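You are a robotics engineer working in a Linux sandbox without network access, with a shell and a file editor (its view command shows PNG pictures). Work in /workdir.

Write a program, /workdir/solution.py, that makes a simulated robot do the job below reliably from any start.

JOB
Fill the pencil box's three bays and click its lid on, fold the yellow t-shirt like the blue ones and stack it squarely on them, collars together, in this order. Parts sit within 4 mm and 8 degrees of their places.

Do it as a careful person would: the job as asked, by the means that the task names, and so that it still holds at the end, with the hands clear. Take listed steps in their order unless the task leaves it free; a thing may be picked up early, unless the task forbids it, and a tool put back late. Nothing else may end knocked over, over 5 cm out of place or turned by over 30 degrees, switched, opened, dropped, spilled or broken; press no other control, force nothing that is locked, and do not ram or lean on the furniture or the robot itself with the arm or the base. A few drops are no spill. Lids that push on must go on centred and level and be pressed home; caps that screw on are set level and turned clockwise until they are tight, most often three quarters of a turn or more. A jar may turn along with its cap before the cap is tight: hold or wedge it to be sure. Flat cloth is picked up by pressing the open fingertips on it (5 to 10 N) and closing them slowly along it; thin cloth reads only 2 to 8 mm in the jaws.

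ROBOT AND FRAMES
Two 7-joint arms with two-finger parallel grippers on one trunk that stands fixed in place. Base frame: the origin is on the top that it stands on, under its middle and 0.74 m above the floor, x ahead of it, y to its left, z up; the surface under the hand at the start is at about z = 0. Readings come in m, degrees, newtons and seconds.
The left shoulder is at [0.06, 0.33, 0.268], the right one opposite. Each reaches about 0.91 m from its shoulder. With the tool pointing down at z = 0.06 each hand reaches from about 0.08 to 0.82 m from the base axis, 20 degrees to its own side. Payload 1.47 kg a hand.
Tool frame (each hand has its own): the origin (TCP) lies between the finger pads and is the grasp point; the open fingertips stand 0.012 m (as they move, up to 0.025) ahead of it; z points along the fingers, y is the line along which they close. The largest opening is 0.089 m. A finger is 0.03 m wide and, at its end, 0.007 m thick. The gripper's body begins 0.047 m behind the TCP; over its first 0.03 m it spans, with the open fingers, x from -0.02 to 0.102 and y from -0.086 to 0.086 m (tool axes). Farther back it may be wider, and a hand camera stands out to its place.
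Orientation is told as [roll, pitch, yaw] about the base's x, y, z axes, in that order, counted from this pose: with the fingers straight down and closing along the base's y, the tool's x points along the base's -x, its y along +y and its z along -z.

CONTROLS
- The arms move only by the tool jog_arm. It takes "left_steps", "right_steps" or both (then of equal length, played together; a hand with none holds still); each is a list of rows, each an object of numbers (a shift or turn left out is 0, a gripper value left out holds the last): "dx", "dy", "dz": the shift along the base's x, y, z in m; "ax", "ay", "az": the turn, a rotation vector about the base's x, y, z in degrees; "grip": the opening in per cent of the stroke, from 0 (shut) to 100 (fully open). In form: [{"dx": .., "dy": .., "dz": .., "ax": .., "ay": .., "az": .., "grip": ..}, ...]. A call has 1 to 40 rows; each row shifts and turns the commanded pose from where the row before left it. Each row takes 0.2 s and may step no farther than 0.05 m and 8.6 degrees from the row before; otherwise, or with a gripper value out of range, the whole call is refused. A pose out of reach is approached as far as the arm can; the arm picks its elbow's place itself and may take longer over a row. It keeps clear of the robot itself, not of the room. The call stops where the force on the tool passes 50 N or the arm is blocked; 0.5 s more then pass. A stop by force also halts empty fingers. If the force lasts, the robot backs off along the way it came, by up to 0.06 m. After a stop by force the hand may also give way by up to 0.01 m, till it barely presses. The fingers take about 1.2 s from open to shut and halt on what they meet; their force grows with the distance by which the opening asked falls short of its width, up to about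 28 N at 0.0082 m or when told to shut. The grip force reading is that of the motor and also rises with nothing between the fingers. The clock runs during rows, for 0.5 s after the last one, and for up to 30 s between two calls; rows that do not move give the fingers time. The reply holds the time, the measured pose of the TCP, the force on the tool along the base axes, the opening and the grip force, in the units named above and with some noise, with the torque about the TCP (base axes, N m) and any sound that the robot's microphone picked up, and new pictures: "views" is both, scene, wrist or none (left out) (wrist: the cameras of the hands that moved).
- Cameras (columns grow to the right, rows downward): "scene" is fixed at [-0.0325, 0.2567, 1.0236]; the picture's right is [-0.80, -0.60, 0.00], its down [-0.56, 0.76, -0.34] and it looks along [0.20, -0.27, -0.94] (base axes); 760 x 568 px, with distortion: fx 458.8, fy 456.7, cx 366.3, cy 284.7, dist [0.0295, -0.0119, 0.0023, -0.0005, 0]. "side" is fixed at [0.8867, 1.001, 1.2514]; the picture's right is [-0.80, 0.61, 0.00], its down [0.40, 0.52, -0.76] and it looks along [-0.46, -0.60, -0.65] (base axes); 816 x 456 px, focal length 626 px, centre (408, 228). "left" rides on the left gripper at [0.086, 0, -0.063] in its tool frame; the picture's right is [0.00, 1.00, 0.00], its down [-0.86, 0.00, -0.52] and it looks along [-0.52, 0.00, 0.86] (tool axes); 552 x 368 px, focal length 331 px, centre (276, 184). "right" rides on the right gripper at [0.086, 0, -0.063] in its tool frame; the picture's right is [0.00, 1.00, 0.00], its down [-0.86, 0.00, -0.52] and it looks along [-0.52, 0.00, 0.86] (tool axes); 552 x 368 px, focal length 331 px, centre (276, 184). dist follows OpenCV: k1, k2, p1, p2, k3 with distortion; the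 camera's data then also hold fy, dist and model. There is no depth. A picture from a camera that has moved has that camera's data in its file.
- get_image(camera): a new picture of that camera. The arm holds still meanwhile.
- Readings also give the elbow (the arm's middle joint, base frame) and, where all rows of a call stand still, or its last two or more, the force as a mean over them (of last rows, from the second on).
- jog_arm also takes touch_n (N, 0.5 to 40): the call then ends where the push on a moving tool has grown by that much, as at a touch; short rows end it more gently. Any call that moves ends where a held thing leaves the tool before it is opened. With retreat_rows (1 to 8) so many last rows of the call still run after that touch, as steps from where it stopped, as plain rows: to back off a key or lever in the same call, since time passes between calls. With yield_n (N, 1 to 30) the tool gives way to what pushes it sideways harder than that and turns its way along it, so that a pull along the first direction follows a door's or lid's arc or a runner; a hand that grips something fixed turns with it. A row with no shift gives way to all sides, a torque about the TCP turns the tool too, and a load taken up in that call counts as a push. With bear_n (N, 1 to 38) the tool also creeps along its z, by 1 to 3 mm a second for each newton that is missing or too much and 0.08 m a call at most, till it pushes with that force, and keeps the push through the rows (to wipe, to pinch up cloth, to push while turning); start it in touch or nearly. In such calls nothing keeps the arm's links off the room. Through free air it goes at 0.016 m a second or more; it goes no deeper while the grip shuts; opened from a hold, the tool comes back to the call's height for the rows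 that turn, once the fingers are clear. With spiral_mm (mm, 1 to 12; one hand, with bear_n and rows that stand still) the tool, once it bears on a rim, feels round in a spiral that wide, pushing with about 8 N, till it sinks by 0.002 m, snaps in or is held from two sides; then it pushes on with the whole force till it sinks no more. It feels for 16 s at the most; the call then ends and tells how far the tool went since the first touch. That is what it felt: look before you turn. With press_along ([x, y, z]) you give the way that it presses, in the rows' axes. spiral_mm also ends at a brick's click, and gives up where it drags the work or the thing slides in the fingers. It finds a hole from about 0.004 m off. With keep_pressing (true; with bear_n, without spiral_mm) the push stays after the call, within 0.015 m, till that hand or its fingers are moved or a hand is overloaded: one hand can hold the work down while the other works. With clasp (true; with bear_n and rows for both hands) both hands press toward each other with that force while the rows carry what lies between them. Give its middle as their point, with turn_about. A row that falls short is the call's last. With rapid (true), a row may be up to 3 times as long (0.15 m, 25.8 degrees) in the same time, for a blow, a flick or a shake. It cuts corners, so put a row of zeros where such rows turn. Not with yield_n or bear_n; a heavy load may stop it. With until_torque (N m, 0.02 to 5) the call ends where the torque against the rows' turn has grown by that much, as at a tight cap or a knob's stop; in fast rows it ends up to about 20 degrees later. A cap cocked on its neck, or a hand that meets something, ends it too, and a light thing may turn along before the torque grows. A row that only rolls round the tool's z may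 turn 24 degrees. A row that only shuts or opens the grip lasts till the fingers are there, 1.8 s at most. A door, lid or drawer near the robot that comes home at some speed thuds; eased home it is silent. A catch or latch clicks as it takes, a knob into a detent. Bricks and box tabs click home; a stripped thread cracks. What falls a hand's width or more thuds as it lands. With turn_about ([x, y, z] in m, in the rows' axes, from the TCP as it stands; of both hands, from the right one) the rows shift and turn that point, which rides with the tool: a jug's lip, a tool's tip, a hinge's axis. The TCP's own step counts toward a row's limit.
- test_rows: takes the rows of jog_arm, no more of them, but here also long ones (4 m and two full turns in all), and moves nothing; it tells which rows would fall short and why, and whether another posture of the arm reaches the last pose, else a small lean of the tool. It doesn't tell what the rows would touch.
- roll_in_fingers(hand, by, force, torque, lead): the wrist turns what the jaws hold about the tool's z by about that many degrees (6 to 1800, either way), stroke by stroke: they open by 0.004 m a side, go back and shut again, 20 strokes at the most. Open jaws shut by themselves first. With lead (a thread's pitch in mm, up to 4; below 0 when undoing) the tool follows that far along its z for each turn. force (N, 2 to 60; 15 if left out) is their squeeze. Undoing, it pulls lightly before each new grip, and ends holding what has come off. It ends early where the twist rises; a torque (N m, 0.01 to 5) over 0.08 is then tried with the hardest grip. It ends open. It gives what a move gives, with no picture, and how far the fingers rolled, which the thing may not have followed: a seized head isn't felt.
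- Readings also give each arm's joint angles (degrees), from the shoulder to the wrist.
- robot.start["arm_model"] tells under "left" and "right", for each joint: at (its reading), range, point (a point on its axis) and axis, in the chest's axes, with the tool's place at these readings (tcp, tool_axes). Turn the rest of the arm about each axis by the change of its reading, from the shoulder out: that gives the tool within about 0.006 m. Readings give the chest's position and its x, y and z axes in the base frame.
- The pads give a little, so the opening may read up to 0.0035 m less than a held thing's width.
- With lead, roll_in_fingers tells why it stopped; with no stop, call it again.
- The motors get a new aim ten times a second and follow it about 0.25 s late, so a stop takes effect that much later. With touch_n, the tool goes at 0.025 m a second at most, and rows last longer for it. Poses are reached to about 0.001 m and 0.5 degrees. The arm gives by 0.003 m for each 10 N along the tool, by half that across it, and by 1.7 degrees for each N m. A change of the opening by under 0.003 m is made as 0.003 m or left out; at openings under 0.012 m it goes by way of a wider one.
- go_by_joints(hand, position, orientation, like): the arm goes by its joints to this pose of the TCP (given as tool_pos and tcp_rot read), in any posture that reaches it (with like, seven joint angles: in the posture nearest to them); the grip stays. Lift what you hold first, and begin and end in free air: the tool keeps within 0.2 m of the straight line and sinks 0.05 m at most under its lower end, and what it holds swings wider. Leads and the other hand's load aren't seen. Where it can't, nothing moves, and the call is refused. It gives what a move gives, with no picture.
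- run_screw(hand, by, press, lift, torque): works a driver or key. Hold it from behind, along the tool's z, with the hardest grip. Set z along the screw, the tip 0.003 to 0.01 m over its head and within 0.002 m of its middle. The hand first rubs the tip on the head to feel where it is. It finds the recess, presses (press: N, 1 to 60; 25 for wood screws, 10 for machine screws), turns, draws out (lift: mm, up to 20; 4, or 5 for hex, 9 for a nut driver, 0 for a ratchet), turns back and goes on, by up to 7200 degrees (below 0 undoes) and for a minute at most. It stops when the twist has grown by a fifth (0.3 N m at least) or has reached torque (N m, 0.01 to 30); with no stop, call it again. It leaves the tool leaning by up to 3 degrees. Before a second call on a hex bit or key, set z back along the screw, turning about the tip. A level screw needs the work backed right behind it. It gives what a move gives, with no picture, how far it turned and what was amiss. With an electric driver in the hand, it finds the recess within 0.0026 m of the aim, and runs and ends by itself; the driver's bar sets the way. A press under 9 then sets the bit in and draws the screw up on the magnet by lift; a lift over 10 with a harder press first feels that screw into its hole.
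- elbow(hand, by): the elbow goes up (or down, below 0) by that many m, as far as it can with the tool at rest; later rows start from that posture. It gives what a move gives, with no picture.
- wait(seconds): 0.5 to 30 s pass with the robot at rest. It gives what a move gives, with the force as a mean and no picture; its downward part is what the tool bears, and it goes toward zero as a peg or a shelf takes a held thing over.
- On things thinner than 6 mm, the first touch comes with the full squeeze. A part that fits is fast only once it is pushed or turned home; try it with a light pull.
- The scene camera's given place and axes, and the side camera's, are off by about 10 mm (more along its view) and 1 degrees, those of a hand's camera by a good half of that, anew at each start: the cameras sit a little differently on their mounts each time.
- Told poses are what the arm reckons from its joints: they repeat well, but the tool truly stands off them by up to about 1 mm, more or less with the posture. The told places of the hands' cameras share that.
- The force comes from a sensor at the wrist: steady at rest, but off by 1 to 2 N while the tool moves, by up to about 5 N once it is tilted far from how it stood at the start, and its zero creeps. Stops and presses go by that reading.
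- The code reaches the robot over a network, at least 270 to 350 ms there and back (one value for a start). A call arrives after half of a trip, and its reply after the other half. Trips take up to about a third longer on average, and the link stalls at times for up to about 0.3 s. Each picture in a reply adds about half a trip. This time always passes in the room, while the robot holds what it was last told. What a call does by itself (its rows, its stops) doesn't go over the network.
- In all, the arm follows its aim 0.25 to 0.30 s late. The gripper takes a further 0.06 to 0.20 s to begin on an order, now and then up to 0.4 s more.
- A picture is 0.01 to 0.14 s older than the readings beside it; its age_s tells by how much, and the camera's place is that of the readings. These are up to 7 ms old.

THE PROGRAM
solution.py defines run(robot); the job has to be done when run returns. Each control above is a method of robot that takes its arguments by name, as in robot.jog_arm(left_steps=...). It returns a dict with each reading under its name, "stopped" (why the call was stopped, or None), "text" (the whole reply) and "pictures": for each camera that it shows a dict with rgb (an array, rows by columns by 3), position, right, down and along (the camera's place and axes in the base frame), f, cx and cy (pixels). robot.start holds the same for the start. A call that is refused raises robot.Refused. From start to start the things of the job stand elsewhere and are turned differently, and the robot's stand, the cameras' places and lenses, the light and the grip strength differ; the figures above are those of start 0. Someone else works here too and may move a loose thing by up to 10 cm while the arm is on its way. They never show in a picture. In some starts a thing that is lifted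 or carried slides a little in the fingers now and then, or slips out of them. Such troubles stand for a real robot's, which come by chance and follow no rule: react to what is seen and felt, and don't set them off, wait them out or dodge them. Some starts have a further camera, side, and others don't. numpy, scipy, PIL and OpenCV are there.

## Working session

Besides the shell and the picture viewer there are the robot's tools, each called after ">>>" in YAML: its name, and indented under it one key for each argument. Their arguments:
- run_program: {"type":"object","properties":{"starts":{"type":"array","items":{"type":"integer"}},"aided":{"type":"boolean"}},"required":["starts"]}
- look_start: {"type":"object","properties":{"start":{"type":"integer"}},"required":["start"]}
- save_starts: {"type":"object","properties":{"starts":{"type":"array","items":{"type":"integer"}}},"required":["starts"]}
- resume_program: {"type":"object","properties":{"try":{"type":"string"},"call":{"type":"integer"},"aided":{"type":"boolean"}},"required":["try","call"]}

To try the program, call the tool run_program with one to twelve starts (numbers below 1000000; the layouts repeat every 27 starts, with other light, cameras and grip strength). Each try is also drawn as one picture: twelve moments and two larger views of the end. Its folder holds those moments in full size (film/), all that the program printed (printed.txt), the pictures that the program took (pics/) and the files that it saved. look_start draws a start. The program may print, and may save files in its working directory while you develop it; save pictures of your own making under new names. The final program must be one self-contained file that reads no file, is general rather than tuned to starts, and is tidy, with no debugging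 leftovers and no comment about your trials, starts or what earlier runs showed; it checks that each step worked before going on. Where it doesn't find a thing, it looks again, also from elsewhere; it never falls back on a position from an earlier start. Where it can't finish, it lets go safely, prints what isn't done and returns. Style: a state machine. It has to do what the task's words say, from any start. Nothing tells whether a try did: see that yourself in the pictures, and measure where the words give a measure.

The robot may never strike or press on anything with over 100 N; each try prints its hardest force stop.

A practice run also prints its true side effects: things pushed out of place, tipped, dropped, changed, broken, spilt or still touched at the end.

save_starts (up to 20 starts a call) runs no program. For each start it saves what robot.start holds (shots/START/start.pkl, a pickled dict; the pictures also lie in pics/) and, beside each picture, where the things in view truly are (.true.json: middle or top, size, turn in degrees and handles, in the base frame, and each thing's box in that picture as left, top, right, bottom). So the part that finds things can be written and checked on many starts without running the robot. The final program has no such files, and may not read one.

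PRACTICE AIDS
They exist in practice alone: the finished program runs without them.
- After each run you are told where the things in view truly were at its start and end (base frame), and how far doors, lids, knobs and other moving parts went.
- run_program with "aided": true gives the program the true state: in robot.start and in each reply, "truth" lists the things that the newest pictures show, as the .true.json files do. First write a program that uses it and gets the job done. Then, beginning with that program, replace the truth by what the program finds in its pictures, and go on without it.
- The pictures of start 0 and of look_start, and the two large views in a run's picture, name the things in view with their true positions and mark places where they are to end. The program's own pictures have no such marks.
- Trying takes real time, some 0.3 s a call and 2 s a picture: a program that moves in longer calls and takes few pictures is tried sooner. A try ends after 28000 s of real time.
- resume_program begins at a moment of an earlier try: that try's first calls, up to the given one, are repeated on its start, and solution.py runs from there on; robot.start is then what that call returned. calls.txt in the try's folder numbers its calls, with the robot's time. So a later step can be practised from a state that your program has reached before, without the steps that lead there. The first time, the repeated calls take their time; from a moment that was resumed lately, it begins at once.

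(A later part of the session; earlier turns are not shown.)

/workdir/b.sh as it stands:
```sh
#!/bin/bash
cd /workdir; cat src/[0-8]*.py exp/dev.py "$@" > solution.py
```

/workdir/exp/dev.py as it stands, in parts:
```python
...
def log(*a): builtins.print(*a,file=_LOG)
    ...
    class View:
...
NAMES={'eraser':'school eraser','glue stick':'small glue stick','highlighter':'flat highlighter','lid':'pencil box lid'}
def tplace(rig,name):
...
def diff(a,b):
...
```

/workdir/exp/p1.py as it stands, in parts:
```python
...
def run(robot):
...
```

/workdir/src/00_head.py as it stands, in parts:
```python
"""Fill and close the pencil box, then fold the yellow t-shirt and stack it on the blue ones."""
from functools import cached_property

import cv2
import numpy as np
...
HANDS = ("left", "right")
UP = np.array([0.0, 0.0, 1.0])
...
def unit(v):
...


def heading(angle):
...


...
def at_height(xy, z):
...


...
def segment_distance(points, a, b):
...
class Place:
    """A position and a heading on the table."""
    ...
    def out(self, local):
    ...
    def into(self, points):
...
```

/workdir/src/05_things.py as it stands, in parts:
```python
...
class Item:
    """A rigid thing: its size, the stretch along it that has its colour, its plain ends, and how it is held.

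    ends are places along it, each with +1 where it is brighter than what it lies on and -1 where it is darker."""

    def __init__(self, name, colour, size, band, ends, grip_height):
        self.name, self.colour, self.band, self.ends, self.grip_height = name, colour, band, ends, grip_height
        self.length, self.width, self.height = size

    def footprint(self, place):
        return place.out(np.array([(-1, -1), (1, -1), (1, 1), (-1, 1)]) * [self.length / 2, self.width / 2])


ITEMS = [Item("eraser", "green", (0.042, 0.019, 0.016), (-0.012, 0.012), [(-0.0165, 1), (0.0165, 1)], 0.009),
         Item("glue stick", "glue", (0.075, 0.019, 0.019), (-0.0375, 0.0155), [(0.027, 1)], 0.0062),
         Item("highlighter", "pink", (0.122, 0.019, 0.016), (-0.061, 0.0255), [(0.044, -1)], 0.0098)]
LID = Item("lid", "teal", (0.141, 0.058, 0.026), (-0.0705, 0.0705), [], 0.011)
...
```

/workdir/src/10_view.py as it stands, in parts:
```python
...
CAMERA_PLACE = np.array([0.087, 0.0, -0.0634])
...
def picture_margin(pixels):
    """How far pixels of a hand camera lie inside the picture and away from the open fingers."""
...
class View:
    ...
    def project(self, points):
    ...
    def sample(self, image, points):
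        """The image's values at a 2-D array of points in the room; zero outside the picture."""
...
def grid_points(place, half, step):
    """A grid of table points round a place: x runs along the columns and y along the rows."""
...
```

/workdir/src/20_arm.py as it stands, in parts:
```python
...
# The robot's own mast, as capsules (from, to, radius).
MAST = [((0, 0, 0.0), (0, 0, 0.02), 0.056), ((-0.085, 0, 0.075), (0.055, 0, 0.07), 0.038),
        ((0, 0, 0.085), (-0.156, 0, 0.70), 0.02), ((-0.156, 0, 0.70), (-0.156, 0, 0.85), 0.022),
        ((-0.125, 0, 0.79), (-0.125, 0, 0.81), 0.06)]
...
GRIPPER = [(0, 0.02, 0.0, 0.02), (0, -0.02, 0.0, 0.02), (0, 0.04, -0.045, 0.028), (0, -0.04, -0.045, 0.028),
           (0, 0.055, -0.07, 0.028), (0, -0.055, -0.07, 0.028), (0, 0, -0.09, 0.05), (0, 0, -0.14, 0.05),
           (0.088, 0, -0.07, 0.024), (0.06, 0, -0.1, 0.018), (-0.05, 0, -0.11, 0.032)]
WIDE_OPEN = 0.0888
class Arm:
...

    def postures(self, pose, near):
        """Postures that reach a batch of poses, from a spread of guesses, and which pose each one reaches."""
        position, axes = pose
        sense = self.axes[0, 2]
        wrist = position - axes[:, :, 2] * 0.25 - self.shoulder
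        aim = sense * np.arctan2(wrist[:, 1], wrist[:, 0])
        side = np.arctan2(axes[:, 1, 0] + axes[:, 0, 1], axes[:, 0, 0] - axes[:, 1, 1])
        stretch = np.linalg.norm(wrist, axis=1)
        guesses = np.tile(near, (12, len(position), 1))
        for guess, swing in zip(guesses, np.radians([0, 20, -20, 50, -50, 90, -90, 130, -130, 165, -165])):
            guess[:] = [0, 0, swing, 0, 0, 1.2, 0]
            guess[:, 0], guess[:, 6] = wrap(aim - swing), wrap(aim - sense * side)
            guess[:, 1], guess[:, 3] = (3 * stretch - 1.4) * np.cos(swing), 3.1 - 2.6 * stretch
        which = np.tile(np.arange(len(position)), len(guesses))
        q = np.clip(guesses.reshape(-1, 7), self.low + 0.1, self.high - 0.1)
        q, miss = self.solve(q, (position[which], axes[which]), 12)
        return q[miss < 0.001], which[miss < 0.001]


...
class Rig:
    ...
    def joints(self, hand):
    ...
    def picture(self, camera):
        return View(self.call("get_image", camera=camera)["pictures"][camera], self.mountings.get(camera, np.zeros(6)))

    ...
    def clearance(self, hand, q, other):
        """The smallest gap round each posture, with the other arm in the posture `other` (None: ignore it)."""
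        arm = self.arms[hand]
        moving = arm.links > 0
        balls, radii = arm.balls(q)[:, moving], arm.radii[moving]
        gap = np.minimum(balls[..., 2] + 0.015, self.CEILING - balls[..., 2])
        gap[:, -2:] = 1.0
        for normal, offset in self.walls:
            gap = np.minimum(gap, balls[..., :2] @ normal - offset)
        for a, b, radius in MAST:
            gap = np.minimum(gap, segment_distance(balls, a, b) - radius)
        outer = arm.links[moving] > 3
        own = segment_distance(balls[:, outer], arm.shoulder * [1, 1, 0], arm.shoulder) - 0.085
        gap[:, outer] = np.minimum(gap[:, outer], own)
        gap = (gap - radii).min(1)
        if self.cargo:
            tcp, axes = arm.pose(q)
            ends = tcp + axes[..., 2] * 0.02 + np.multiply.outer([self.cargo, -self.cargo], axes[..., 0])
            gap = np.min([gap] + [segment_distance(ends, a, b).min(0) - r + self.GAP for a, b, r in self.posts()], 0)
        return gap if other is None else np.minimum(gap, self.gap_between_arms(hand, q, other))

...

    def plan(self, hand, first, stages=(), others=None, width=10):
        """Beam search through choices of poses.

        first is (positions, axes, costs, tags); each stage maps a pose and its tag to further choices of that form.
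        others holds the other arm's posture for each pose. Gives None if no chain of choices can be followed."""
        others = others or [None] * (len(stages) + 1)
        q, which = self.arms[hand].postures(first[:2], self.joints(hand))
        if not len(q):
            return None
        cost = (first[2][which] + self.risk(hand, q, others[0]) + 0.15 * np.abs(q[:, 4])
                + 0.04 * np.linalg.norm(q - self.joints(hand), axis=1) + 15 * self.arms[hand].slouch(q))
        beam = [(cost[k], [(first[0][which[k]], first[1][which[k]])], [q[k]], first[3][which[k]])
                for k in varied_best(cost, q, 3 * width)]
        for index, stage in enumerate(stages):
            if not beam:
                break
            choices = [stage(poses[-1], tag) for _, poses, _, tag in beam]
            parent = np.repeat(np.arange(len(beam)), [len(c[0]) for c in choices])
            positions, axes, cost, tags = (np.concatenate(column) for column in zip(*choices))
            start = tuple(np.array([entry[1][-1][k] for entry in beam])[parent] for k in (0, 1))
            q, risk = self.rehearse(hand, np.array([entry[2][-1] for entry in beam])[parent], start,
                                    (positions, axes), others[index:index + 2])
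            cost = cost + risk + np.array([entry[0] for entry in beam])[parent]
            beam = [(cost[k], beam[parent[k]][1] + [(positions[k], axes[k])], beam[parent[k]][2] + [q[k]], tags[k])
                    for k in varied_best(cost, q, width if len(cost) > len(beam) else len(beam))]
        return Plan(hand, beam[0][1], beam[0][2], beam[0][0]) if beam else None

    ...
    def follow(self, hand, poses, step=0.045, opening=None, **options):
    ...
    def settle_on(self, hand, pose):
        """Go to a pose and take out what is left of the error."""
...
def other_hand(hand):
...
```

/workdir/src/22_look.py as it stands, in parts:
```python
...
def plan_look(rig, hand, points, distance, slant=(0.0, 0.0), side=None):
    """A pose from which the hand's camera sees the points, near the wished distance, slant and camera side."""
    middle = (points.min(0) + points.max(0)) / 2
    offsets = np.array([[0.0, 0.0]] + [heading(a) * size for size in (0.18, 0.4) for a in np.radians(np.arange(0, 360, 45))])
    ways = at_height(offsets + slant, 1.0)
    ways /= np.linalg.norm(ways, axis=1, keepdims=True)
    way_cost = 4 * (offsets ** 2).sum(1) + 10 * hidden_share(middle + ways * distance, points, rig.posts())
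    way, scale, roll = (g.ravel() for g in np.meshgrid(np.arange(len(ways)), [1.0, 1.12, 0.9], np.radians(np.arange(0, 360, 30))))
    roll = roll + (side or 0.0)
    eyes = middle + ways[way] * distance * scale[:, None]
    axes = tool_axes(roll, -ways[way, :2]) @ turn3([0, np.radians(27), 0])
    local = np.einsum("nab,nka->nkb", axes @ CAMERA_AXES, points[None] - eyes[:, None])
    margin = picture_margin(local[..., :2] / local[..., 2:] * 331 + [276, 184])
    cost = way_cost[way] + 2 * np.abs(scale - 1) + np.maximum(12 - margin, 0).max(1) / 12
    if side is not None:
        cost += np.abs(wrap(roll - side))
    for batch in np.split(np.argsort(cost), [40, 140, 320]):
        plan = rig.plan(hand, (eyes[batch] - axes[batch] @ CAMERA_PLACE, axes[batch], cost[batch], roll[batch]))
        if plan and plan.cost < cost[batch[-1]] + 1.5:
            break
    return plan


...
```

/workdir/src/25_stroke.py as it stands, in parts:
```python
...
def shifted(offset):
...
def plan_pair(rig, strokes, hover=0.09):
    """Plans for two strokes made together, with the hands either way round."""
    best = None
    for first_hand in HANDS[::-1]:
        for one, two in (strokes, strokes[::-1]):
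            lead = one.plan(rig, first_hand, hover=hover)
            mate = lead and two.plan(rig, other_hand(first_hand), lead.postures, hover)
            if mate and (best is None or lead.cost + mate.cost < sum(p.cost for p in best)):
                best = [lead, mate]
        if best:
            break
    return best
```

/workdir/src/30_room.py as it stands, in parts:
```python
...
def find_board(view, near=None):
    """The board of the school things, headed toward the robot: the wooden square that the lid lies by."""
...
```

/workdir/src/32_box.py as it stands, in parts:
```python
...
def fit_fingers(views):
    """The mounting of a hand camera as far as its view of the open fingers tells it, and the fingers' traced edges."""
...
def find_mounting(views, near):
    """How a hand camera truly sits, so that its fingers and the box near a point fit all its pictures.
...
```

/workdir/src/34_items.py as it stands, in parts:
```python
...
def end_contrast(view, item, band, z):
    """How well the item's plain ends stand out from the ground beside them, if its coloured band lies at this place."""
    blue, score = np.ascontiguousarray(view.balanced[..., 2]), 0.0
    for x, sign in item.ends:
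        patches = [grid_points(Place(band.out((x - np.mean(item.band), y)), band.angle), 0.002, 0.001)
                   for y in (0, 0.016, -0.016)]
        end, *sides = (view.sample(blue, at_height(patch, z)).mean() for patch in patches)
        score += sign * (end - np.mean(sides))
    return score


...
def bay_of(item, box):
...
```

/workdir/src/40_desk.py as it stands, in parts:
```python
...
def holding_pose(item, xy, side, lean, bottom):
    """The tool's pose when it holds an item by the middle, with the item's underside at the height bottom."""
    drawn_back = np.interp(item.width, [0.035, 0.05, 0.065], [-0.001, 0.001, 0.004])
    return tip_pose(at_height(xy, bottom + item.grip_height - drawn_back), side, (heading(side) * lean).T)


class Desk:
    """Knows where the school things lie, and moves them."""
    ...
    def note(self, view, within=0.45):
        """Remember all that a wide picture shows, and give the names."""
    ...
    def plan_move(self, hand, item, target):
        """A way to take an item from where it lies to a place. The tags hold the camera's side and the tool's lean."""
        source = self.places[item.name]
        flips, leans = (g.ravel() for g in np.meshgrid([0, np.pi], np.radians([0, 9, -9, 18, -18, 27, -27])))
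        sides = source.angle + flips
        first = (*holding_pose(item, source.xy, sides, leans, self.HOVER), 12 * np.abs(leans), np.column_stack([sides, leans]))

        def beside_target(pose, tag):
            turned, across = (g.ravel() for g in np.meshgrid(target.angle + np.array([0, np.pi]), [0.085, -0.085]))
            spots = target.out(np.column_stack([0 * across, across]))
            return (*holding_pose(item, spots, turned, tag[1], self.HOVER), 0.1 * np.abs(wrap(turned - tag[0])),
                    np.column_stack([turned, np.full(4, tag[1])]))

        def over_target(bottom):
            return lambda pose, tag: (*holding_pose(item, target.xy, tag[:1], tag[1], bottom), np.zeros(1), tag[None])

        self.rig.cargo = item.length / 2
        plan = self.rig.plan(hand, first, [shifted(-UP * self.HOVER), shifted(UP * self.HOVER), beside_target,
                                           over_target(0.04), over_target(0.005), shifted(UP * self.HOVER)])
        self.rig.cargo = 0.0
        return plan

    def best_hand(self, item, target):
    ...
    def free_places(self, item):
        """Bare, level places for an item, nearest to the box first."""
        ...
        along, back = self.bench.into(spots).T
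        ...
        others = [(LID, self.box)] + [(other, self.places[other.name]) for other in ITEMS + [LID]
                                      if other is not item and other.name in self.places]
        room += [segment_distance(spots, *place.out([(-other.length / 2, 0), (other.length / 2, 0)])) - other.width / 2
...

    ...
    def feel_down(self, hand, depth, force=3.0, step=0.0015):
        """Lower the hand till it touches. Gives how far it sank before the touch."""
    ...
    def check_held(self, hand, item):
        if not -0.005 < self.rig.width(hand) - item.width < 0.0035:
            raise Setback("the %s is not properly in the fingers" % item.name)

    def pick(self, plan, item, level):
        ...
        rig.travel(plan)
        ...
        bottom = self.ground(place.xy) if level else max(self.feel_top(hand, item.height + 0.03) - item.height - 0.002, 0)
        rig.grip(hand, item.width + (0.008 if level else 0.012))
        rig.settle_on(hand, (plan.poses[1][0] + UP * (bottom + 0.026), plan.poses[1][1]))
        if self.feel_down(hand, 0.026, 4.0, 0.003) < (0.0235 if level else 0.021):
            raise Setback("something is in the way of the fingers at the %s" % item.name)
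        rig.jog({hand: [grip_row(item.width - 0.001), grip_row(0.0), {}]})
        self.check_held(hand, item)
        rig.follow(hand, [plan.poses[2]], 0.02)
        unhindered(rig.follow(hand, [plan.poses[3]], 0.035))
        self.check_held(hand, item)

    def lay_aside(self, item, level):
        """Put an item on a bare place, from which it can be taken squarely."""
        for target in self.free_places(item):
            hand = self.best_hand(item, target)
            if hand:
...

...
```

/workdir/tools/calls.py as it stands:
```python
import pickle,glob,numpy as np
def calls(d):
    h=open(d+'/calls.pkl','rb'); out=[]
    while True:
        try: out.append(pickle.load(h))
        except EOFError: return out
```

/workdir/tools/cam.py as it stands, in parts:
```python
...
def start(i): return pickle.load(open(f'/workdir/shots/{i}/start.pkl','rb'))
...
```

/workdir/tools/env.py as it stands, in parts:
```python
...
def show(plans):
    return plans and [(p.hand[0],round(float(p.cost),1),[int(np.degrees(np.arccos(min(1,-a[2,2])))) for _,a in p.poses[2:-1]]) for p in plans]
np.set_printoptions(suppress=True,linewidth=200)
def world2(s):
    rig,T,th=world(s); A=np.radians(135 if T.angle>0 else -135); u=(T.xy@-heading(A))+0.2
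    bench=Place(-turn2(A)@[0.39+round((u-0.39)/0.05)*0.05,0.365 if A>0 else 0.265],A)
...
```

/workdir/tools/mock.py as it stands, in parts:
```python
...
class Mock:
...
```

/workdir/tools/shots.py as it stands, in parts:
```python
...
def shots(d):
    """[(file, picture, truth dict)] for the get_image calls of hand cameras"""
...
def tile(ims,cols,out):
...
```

```bash
cd /workdir && rm view/a.png; cat > /tmp/a.py <<'E'
exec(open('tools/env.py').read())
from shots import *
ims=[];seen=[]
for s in (1,2,4,7,5,6,0,3,8,9,10,15):
    for f,p,_ in shots(f'runs/009_start{s}')+[(0,start(s)['pictures'][h],0) for h in HANDS]+([(0,start(k)['pictures'][h],0) for h in HANDS for k in (12,13,17,26,11,14,16,18,19,20,21,22)] if s==1 else []):
        v=View(p); px=v.project(np.array([(0.06,0,0.07),(0,0,0),(-.03,0,.1)]))
        if picture_margin(px).min()<8: continue
        d=unit(v.position)
        if any(d@e>0.97 for e in seen): continue
        seen.append(d); v=View(p,fit_fingers([v])[0])
        c=np.array([0,0,.06]); d=unit(v.position-c); a=unit(np.cross(UP,d)); b=np.cross(d,a)
        g=grid_points(Place((0,0),0),.13,.0008); im=v.sample(v.rgb,c+g[...,:1]*a-g[...,1:]*b)[:,:,::-1]; im=(255*(im/255)**.6).astype(np.uint8).copy()
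        def px(P):
            r=P-v.position; Q=v.position+r*((c-v.position)@d)/(r@d)-c; return int((Q@a+.13)/.0008),int((.13-Q@b)/.0008)
        for z,col in((0.07,(0,0,255)),):
            pts=[px(np.array([x,y,z])) for x,y in((.06,.03),(.06,-.03),(-.12,-.03),(-.12,.03))]; cv2.polylines(im,[np.array(pts)],True,col,1)
        cv2.putText(im,str(v.position.round(2)),(2,12),0,.4,(0,0,255)); ims.append(im)
tile(ims[:10],5,'view/a.png')
E
python3 /tmp/a.py
```

```text
(no output)
```

View /workdir/view/a.png

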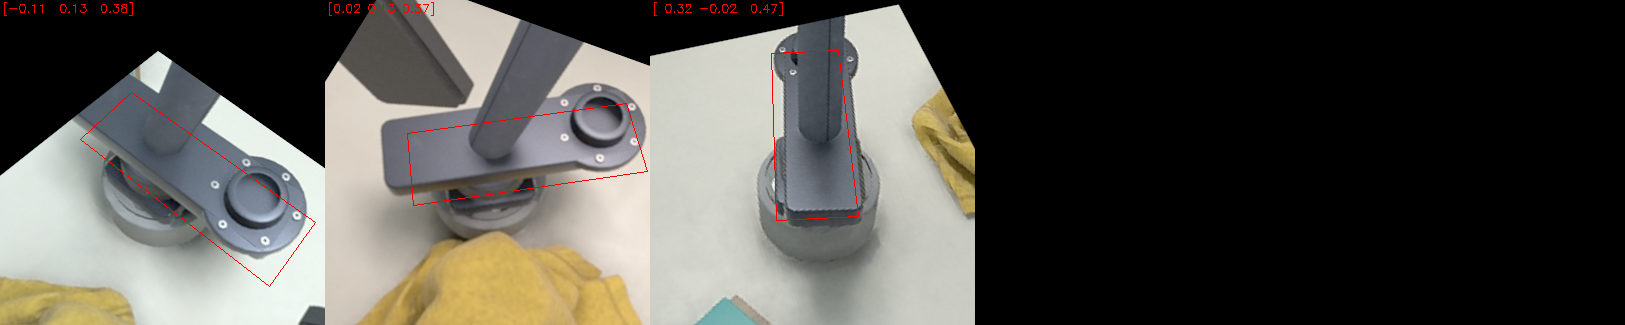

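```bash
cd /workdir && python3 - <<'E'
s=open('src/20_arm.py').read()
s=s.replace("((-0.085, 0, 0.075), (0.055, 0, 0.07), 0.038)","((-0.085, 0, 0.09), (0.05, 0, 0.085), 0.036)")
s=s.replace('''    def postures(self, pose, near):
        """Postures that reach a batch of poses, from a spread of guesses, and which pose each one reaches."""''','''    def postures(self, pose, near, wild=0):
        """Postures that reach a batch of poses, and which pose each one reaches; wild adds so many random guesses."""''')
s=s.replace('''        which = np.tile(np.arange(len(position)), len(guesses))
''','''        guesses = np.concatenate([guesses, np.random.default_rng(0).uniform(self.low, self.high, (wild, len(position), 7))])
        which = np.tile(np.arange(len(position)), len(guesses))
''').replace("axes[which]), 12)","axes[which]), 25 if wild else 12)")
s=s.replace("def plan(self, hand, first, stages=(), others=None, width=10):","def plan(self, hand, first, stages=(), others=None, width=10, wild=0):").replace("postures(first[:2], self.joints(hand))","postures(first[:2], self.joints(hand), wild)")
s=s.replace("arm.shoulder) - 0.085","arm.shoulder) - 0.07")
open('src/20_arm.py','w').write(s)
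s=open('src/05_things.py').read()
s=s.replace('''size

''','''size
        self.span, self.turn = self.width, 0.0

    def crosswise(self):
        """The same item, held by its ends."""
        twin = copy(self)
        twin.span, twin.turn = self.length, np.pi / 2
        return twin

''',1)
open('src/05_things.py','w').write(s)
s=open('src/00_head.py').read()
s=s.replace('from functools','from copy import copy\nfrom functools')
open('src/00_head.py','w').write(s)
s=open('src/40_desk.py').read()
s=s.replace("np.interp(item.width, [0.035, 0.05, 0.065], [-0.001, 0.001, 0.004])","np.interp(item.span, [0.035, 0.05, 0.065, 0.089], [-0.001, 0.001, 0.004, 0.011])").replace("- item.width <","- item.span <").replace("item.width +","item.span +").replace("item.width -","item.span -")
s=s.replace("source.angle + flips","source.angle + item.turn + flips").replace("np.meshgrid(target.angle + np","np.meshgrid(target.angle + item.turn + np").replace("other is not item and","other.name != item.name and")
s=s.replace('''        self.rig.cargo = item.length / 2
        plan = self.rig.plan(hand, first, [shifted(-UP * self.HOVER), shifted(UP * self.HOVER), beside_target,
                                           over_target(0.04), over_target(0.005), shifted(UP * self.HOVER)])
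''','''        stages = [shifted(-UP * self.HOVER), shifted(UP * self.HOVER), beside_target,
                  over_target(0.04), over_target(0.005), shifted(UP * self.HOVER)]
        self.rig.cargo = item.length / 2
        plan = self.rig.plan(hand, first, stages)
        if not plan or plan.cost > 2.5:
            plan = self.rig.plan(hand, first, stages, width=40, wild=60) or plan
''')
s=s.replace('''        for target in self.free_places(item):
            hand = self.best_hand(item, target)''','''        grips = [item] + [item.crosswise()] * (item.length < WIDE_OPEN - 0.012)
        for target, item in product(self.free_places(item), grips):
            hand = self.best_hand(item, target)''')
open('src/40_desk.py','w').write(s)
s=open('src/00_head.py').read()
s=s.replace('cached_property\n','cached_property\nfrom itertools import product\n',1)
open('src/00_head.py','w').write(s)
E
./b.sh exp/p1.py; cat > /tmp/a.py <<'E'
exec(open('tools/env.py').read())
for s in (12,13,17,23):
  rig,bench,T,th=world2(s); t=time.time()
  d=Desk(rig,bench,T); d.box=tplace(rig,'pencil box')[0]
  for i in ITEMS+[LID]: d.places[i.name]=tplace(rig,NAMES[i.name])[0]
  for i in [ITEMS[0].crosswise()]+ITEMS+[LID]:
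        ps=[d.plan_move(h,i,bay_of(i,d.box) if not i.turn else d.free_places(i)[0]) for h in HANDS]
        print(s,i.name,[p and '%.1f/%d'%(p.cost,np.degrees(np.arccos(min(1,-p.poses[0][1][2,2])))+.5) for p in ps],ps[0] and np.degrees(ps[0].postures[5]).round())
  print(time.time()-t)
E
python3 /tmp/a.py
```

```text
12 eraser ['6.0/27', None] [-131.  -51.   90.  152.   90.   76.   41.]
12 eraser ['11.0/27', None] [-95.  44.  64. 135. 148. -56.  53.]
12 glue stick ['0.2/0', None] [-10. -17. -37. 170. -24.  26.  32.]
12 highlighter ['0.4/0', None] [  6. -25. -51. 171. -40.  32.  49.]
12 lid ['0.3/0', None] [ 15. -34. -67. 170. -55.  39.  57.]
1.3389256000518799
13 eraser ['0.2/0', None] [ -8. -15. -29. 169. -17.  25. 135.]
13 eraser ['8.3/27', '6.0/27'] [ 61.  70. -98. 165.  61.  95. -36.]
13 glue stick ['0.6/0', None] [  31.   19.  -92.  156. -141.  -31.  149.]
13 highlighter ['0.6/0', '7.6/27'] [-134.  -27.   78.  161. -131.  -36.  144.]
13 lid ['0.7/0', '6.6/27'] [ 51. -24. -77. 161. 134. -33. -99.]
2.020690441131592
17 eraser ['1.3/0', None] [-19.  -9. -17. 164.  -6.  24. 122.]
17 eraser ['7.8/27', None] [  19.   46.  -78.  155. -130.  -62.  132.]
17 glue stick ['0.8/0', '7.7/27'] [  45.   23. -103.  161. -135.  -32.  143.]
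17 highlighter ['1.0/0', '5.4/18'] [-122.  -31.   72.  165. -127.  -38.  143.]
17 lid ['2.3/0', '4.7/18'] [ 51. -23. -69. 165. 136. -32. -94.]
2.017854690551758
23 eraser [None, None] None
23 eraser [None, None] None
23 glue stick ['0.1/0', '0.1/0'] [ 34.   4.   9. 149.  -2.  26.  -3.]
23 highlighter ['0.1/0', '0.1/0'] [ 34.  -0.  13. 154.   0.  26.  -0.]
23 lid ['0.1/0', '0.3/0'] [ 40.   0.   4. 154.  -0.  25.  -2.]
0.8847436904907227
```

```bash
cd /workdir && python3 - <<'E'
s=open('src/40_desk.py').read()
s=s.replace("np.radians([0, 9, -9, 18, -18, 27, -27])))","np.radians([0, 9, -9, 18, -18, 27, -27]) * (1 + item.turn / 3)))")
s=s.replace('''        first = (*holding_pose(item, source.xy, sides, leans, self.HOVER), 12''','''        spots = source.xy - (heading(sides) * leans).T * 0.06
        first = (*holding_pose(item, spots, sides, leans, self.HOVER), 12''')
s=s.replace('''        def over_target(bottom):
            return lambda pose, tag: (*holding_pose(item, target.xy, tag[:1], tag[1], bottom), np.zeros(1), tag[None])
''','''        def over(place, bottom, back=0.0):
            return lambda pose, tag: (*holding_pose(item, place.xy - heading(tag[0]) * tag[1] * back, tag[:1], tag[1], bottom),
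                                      np.zeros(1), tag[None])
''')
s=s.replace('''[shifted(-UP * self.HOVER), shifted(UP * self.HOVER), beside_target,
                  over_target(0.04), over_target(0.005), shifted(UP * self.HOVER)]''','''[over(source, 0.0), over(source, self.HOVER, 0.06), beside_target,
                  over(target, 0.04), over(target, 0.005), over(target, self.HOVER)]''')
s=s.replace("        rig.follow(hand, [plan.poses[2]], 0.02)\n","        rig.follow(hand, [above, plan.poses[2]], 0.02)\n")
s=s.replace("        rig.settle_on(hand, (plan.poses[1][0] + UP * (bottom + 0.026), plan.poses[1][1]))\n","        above = plan.poses[1][0] + UP * (bottom + 0.026), plan.poses[1][1]\n        rig.settle_on(hand, above)\n")
open('src/40_desk.py','w').write(s)
s=open('src/22_look.py').read()
s=s.replace('''    return plan


def look''','''    return plan


def look''')
s=s.replace('''    for batch in np.split(np.argsort(cost), [40, 140, 320]):
        plan = rig.plan(hand, (eyes[batch] - axes[batch] @ CAMERA_PLACE, axes[batch], cost[batch], roll[batch]))
        if plan and plan.cost < cost[batch[-1]] + 1.5:
            break
    return plan''','''    best = None
    for batch in np.split(np.argsort(cost), [40, 140, 320]):
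        plan = rig.plan(hand, (eyes[batch] - axes[batch] @ CAMERA_PLACE, axes[batch], cost[batch], roll[batch]))
        best = plan if plan and not (best and best.cost < plan.cost) else best
        if best and best.cost < cost[batch[-1]] + 1.0:
            break
    return best''')
open('src/22_look.py','w').write(s)
E
./b.sh exp/p1.py; sed -i 's/(12,13,17,23)/(23,)/' /tmp/a.py; python3 /tmp/a.py
cat > /tmp/b.py <<'E'
exec(open('tools/env.py').read())
from shots import *
for s in (1,2,4,7,5,6,0,3,8,9,10,15):
    rig,bench,T,th=world2(s); S=shots(f'runs/009_start{s}')[:4]
    TB=tplace(rig,'pencil box')[0]
    m,n=find_mounting([View(p) for f,p,_ in S],TB.xy); v=View(S[0][1],m); t=time.time()
    b=find_board(v,T.xy); d=Desk(rig,bench,b); d.note(v)
    print(s,n,diff(b,T),diff(d.box,TB),[diff(d.places.get(i.name),tplace(rig,NAMES[i.name])[0]) for i in ITEMS+[LID]],round(time.time()-t,1))
E
python3 /tmp/b.py
```

```text
23 eraser [None, None] None
23 eraser [None, None] None
23 glue stick ['0.1/0', '0.1/0'] [ 35.   4.   8. 149.  -1.  26.  -3.]
23 highlighter ['0.1/0', '0.1/0'] [ 34.  -0.  13. 154.   0.  26.  -0.]
23 lid ['0.1/0', '0.4/0'] [ 41.   0.   4. 154.  -0.  25.  -2.]
1.0198462009429932
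1 4 [-2.1, -0.2, 0.0] [-2.0, 0.5, 0.2] [[-1.3, 2.0, 0.8], [-1.6, 0.7, 2.5], [-1.0, -0.5, 0.0], [-2.7, 0.9, 0.0]] 0.7
2 4 [1.0, -0.3, -0.3] [1.4, 0.2, 0.4] [[-4.1, 0.6, -1.3], [-0.5, 0.2, 2.0], [1.7, -0.7, 0.5], [-0.4, -0.2, 0.5]] 0.7
4 4 [2.1, -1.6, 0.0] [1.9, -0.4, 0.1] [[-3.0, -0.8, 3.0], [2.0, -1.1, -1.5], [3.0, -0.9, -0.8], [1.5, -0.1, 0.0]] 0.7
7 4 [-2.4, 0.6, -0.2] [-2.2, 1.4, 0.5] [[1.6, 3.2, -0.5], [-4.5, 0.6, 1.7], [-1.6, 0.0, -0.2], [-3.0, 1.0, -0.2]] 0.6
5 4 [-0.6, -0.1, 0.2] [-1.2, -0.7, -0.4] [[-1.9, -1.7, 3.0], [-2.0, -0.6, 1.5], [0.3, -0.4, 0.2], [-0.9, 0.3, -0.3]] 0.6
6 4 [4.2, -1.6, 0.0] [3.5, -2.9, 0.0] [[-2.7, -1.3, -2.5], [2.3, -3.1, 0.0], [-3.6, -2.0, 0.0], [3.7, -1.0, 0.0]] 0.7
0 4 [-0.7, -0.2, 0.0] [-0.4, -0.3, 0.2] [[-3.7, 1.0, 4.0], [-3.5, -0.4, 0.0], [1.0, -0.2, 0.3], [-1.2, 1.1, -0.5]] 0.7
3 4 [1.5, 1.3, -0.5] [1.2, 1.1, 0.3] [[1.2, -1.9, 2.0], [0.4, 1.6, 0.0], [2.1, 1.6, -0.5], [1.0, 2.0, -0.2]] 0.7
8 4 [-2.4, -1.1, 0.5] [-1.6, -0.4, 0.2] [[4.5, 1.5, 2.3], [-3.6, 0.9, 3.0], [-36.0, -0.6, 0.2], [-1.9, 1.6, -0.5]] 0.7
9 4 [-0.7, -0.2, 0.0] [-1.7, -0.3, 0.1] [[0.4, 0.8, 0.0], [-2.4, -0.4, 0.0], [-0.3, -0.3, 0.0], [-1.8, 0.3, 0.0]] 0.6
10 4 [-0.5, -1.8, -0.5] [-0.2, -1.4, -0.0] [[2.2, 1.3, 0.0], [-0.9, -0.9, 0.7], [1.0, -1.4, -0.3], [-1.0, -1.0, -0.5]] 0.6
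15 4 [-1.4, -0.8, -1.0] [-0.9, -0.7, 0.3] [[1.2, -1.6, 0.2], [-1.8, 0.2, -0.3], [1.5, 0.3, -0.5], [-1.8, 1.9, -0.5]] 0.7
```

```bash
cd /workdir && python3 - <<'E'
s=open('src/34_items.py').read()
i=s.index('    blue, score'); j=s.index('    return score')
s=s[:i]+'''    score = 0.0
    for x in item.ends:
        patches = [grid_points(Place(band.out((x - np.mean(item.band), y)), band.angle), 0.002, 0.001)
                   for y in (0, 0.015, -0.015)]
        end, *sides = (np.log(view.sample(view.balanced, at_height(patch, z)).mean((0, 1)) + 0.05) for patch in patches)
        score += np.linalg.norm(sides - end, axis=1).min()
'''+s[j:]
open('src/34_items.py','w').write(s)
s=open('src/05_things.py').read()
s=s.replace('''its plain ends, and how it is held.

    ends are places along it, each with +1 where it is brighter than what it lies on and -1 where it is darker."""''','''the middles of its plain ends, and how it is held."""''').replace("[(-0.0165, 1), (0.0165, 1)]","[-0.0165, 0.0165]").replace("[(0.027, 1)]","[0.027]").replace("[(0.044, -1)]","[0.044]")
open('src/05_things.py','w').write(s)
E
./b.sh exp/p1.py; python3 /tmp/b.py | cut -c1-170 | sed -n '8,10p'
cat > /tmp/a.py <<'E'
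exec(open('tools/env.py').read())
rig,bench,T,th=world2(23)
P=tplace(rig,NAMES['eraser'])[0]
for i in (ITEMS[0],ITEMS[0].crosswise()):
 for flip in (0,np.pi):
  for lean in (-40,-20,0,20,40):
    side=P.angle+i.turn+flip; out=[]
    for z,back in((0,0),(.026,0),(.075,.06)):
        p,A=holding_pose(i,P.xy-heading(side)*np.radians(lean)*back,side,np.radians(lean),z)
        G=np.array(GRIPPER); B=p+G[:,:3]@A.T
        g=np.array([segment_distance(B,a,b)-r-G[:,3] for a,b,r in MAST]); out.append((round(g.min(),3).item(),[int(x) for x in np.unravel_index(g.argmin(),g.shape)]))
    print(i.turn,flip,lean,out)
E
python3 /tmp/a.py
```

```text
3 4 [1.5, 1.3, -0.5] [1.2, 1.1, 0.3] [[1.2, -1.9, 2.0], [0.4, 1.6, 0.0], [2.1, 1.6, -0.5], [1.0, 2.0, -0.2]] 0.6
8 4 [-2.4, -1.1, 0.5] [-1.6, -0.4, 0.2] [[4.5, 1.5, 2.3], [-3.6, 0.9, 3.0], [-0.5, -0.5, 0.2], [-1.9, 1.6, -0.5]] 0.6
9 4 [-0.7, -0.2, 0.0] [-1.7, -0.3, 0.1] [[0.4, 0.8, 0.0], [-2.4, -0.4, 0.0], [-0.3, -0.3, 0.0], [-1.8, 0.3, 0.0]] 0.6
0.0 0 -40 [(0.014, [1, 1]), (-0.001, [1, 1]), (0.039, [1, 1])]
0.0 0 -20 [(-0.01, [1, 3]), (-0.009, [1, 1]), (0.011, [1, 1])]
0.0 0 0 [(-0.021, [1, 3]), (-0.017, [1, 3]), (-0.005, [1, 1])]
0.0 0 20 [(-0.033, [1, 3]), (-0.027, [1, 3]), (-0.016, [1, 1])]
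0.0 0 40 [(-0.059, [1, 5]), (-0.049, [1, 3]), (-0.024, [1, 1])]
0.0 3.141592653589793 -40 [(-0.059, [1, 4]), (-0.049, [1, 2]), (-0.024, [1, 0])]
0.0 3.141592653589793 -20 [(-0.033, [1, 2]), (-0.027, [1, 2]), (-0.016, [1, 0])]
0.0 3.141592653589793 0 [(-0.021, [1, 2]), (-0.017, [1, 2]), (-0.005, [1, 0])]
0.0 3.141592653589793 20 [(-0.01, [1, 2]), (-0.009, [1, 0]), (0.011, [1, 0])]
0.0 3.141592653589793 40 [(0.014, [1, 0]), (-0.001, [1, 0]), (0.039, [1, 0])]
1.5707963267948966 0 -40 [(-0.058, [1, 5]), (-0.052, [1, 3]), (-0.027, [2, 5])]
1.5707963267948966 0 -20 [(-0.038, [1, 3]), (-0.032, [1, 3]), (-0.017, [1, 1])]
1.5707963267948966 0 0 [(-0.027, [1, 3]), (-0.023, [1, 3]), (-0.007, [1, 1])]
1.5707963267948966 0 20 [(-0.016, [1, 3]), (-0.012, [1, 3]), (0.007, [1, 1])]
1.5707963267948966 0 40 [(0.008, [1, 3]), (-0.003, [1, 1]), (0.034, [1, 1])]
1.5707963267948966 3.141592653589793 -40 [(0.008, [1, 2]), (-0.003, [1, 0]), (0.034, [1, 0])]
1.5707963267948966 3.141592653589793 -20 [(-0.016, [1, 2]), (-0.012, [1, 2]), (0.007, [1, 0])]
1.5707963267948966 3.141592653589793 0 [(-0.027, [1, 2]), (-0.023, [1, 2]), (-0.007, [1, 0])]
1.5707963267948966 3.141592653589793 20 [(-0.038, [1, 2]), (-0.032, [1, 2]), (-0.017, [1, 0])]
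1.5707963267948966 3.141592653589793 40 [(-0.058, [1, 4]), (-0.052, [1, 2]), (-0.027, [2, 4])]
```

```bash
cd /workdir && python3 - <<'E'
s=open('src/05_things.py').read()
i=s.index('        self.span, self.turn ='); j=s.index('    def footprint')
s=s[:i]+'''        self.span, self.turn, self.most_lean = self.width, 0.0, np.radians(27)

    def awkward_grips(self):
        """The same item as it may be held in a tight corner: low, with a steep lean, and also by its ends."""
        for span, turn in ((self.width, 0.0), (self.length, np.pi / 2)):
            if span < 0.08:
                twin = copy(self)
                twin.span, twin.turn, twin.most_lean, twin.grip_height = span, turn, np.radians(51), 0.003
                yield twin

'''+s[j:]
open('src/05_things.py','w').write(s)
s=open('src/40_desk.py').read()
s=s.replace("np.radians([0, 9, -9, 18, -18, 27, -27]) * (1 + item.turn / 3)","np.linspace(-1, 1, 7) * item.most_lean")
s=s.replace('''        grips = [item] + [item.crosswise()] * (item.length < WIDE_OPEN - 0.012)
        for target, item in product(self.free_places(item), grips):''','''        for item, target in product([item, *item.awkward_grips()], self.free_places(item)):''')
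s=s.replace("leans).T * 0.06","leans).T * 0.1").replace("self.HOVER, 0.06)","self.HOVER, 0.1)")
s=s.replace("bottom + 0.026), plan","bottom + drop), plan").replace("        above = plan","        drop = item.height - item.grip_height + 0.012\n        above = plan").replace("self.feel_down(hand, 0.026, 4.0, 0.003) < (0.0235 if level else 0.021)","self.feel_down(hand, drop, 4.0, 0.003) < drop - (0.002 if level else 0.004)")
open('src/40_desk.py','w').write(s)
E
./b.sh exp/p1.py; cat > /tmp/a.py <<'E'
exec(open('tools/env.py').read())
for s in (23,12):
  rig,bench,T,th=world2(s); t=time.time()
  d=Desk(rig,bench,T); d.box=tplace(rig,'pencil box')[0]
  for i in ITEMS+[LID]: d.places[i.name]=tplace(rig,NAMES[i.name])[0]
  for i in ITEMS[0].awkward_grips():
        ps=[d.plan_move(h,i,d.free_places(i)[0]) for h in HANDS]
        print(s,i.name,[p and '%.1f/%d'%(p.cost,np.degrees(np.arccos(min(1,-p.poses[0][1][2,2])))+.5) for p in ps],bench.into(d.free_places(i)[0].xy))
# dry run with stubbed perception
for s in (4,13):
  rig,bench,T,th=world2(s)
  TP=lambda n:Place(th[n]['centre'],np.radians(th[n]['yaw']))
  locate=lambda view,item,*a:TP(NAMES[item.name]); find_box=lambda *a:TP('pencil box'); fit_box=lambda v,b:(b,np.ones(12)); find_mounting=lambda v,n:(np.zeros(6),len(v))
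  _l=log; log=lambda *a:None if str(a[0]).startswith(('  #','AUDIT')) else print(*a)
  Desk.check_held=lambda *a:None
  m=Mock(s,globals()); t=time.time(); run(m); print('sim',m.t,'cpu',time.time()-t,_n)
E
python3 /tmp/a.py
```

```text
23 eraser [None, '12.7/51'] [0.33443651 0.16281414]
23 eraser [None, '11.9/51'] [0.33443651 0.16281414]
12 eraser ['8.4/34', None] [0.07310494 0.16155783]
12 eraser ['6.6/17', None] [0.07310494 0.16155783]
['eraser', 'glue stick', 'highlighter', 'lid']
(0.2024, -0.0708, 135.0 deg) (0.2024, -0.0708, 135.0 deg) ['eraser', 'glue stick', 'highlighter', 'lid', 'box']
MOUNT left [0. 0. 0. 0. 0. 0.] ['left']
MOUNT right [0. 0. 0. 0. 0. 0.] ['left', 'right']
ASIDE eraser
ASIDE eraser
ASIDE eraser
TOP glue stick right 0.010999989169779345
TOP highlighter right 0.010999917470065103
MISPLACED ['eraser', 'glue stick', 'highlighter']
TOP lid left (np.float64(0.023094313917383563), False)
sim 344.20265357258467 cpu 5.409225702285767 [216]
['eraser', 'glue stick', 'highlighter', 'lid']
(0.3444, 0.3443, -134.5 deg) (0.3444, 0.3443, -134.5 deg) ['eraser', 'glue stick', 'highlighter', 'lid', 'box']
MOUNT left [0. 0. 0. 0. 0. 0.] ['left']
Traceback (most recent call last):
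  File "<string>", line 1396, in run
  File "<string>", line 1412, in run
  File "<string>", line 1122, in calibrate
  File "<string>", line 755, in look
  File "<string>", line 585, in travel
  File "<string>", line 504, in joint_route
Setback: the other arm is in the way of the right one

sim 33.32402053876249 cpu 1.525425910949707 [237]
```

```bash
cd /workdir && python3 - <<'E'
s=open('src/20_arm.py').read()
s=s.replace('''        for a, b, radius in MAST:
            gap =''','''        neighbour = self.arms[other_hand(hand)].shoulder
        for a, b, radius in MAST + [(neighbour * [1, 1, 0], neighbour, 0.06), (neighbour, neighbour + UP * 0.04, 0.1)]:
            gap =''')
open('src/20_arm.py','w').write(s)
E
./b.sh exp/p1.py; sed -i 's/for s in (23,12)/for s in ()/; s/for s in (4,13)/for s in (13,12,17,26,23,0)/' /tmp/a.py; python3 /tmp/a.py | grep -v "^[(\[M]" | cut -c1-100
```

```text
TOP eraser left 0.010997412922172422
TOP glue stick left 0.0109980775419771
TOP highlighter left 0.01109844553654771
TOP lid left (np.float64(0.0230173787017289), False)
sim 252.51266318599468 cpu 6.99034309387207 [160]
ASIDE eraser
TOP eraser left 0.010969051102572423
TOP glue stick left 0.01089841160152813
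TOP highlighter left 0.010997929032630794
TOP lid left (np.float64(0.022992646074327938), False)
sim 270.39035199097134 cpu 7.731237411499023 [332]
TOP eraser left 0.010969039122255771
TOP glue stick left 0.010997871066925383
TOP highlighter left 0.01109842651979381
TOP lid left (np.float64(0.022918563888245005), False)
sim 254.96803992882298 cpu 6.9692583084106445 [492]
TOP eraser left 0.011098548335583911
TOP glue stick left 0.010993136066366722
TOP highlighter left 0.011097234587879166
TOP lid left (np.float64(0.022997100267571784), False)
sim 232.542712436181 cpu 5.003909349441528 [645]
ASIDE eraser
SETBACK no way to move the eraser
ASIDE eraser
TOP glue stick right 0.010999984393688749
TOP highlighter right 0.010999914403975186
TOP lid left (np.float64(0.022999263544010242), False)
sim 277.1246347999163 cpu 13.417069673538208 [820]
TOP eraser right 0.010999845833755253
TOP glue stick right 0.010999943325015407
TOP highlighter right 0.01101768611880305
TOP lid left (np.float64(0.022999938342691314), False)
sim 247.54673730390937 cpu 4.347937345504761 [978]
```

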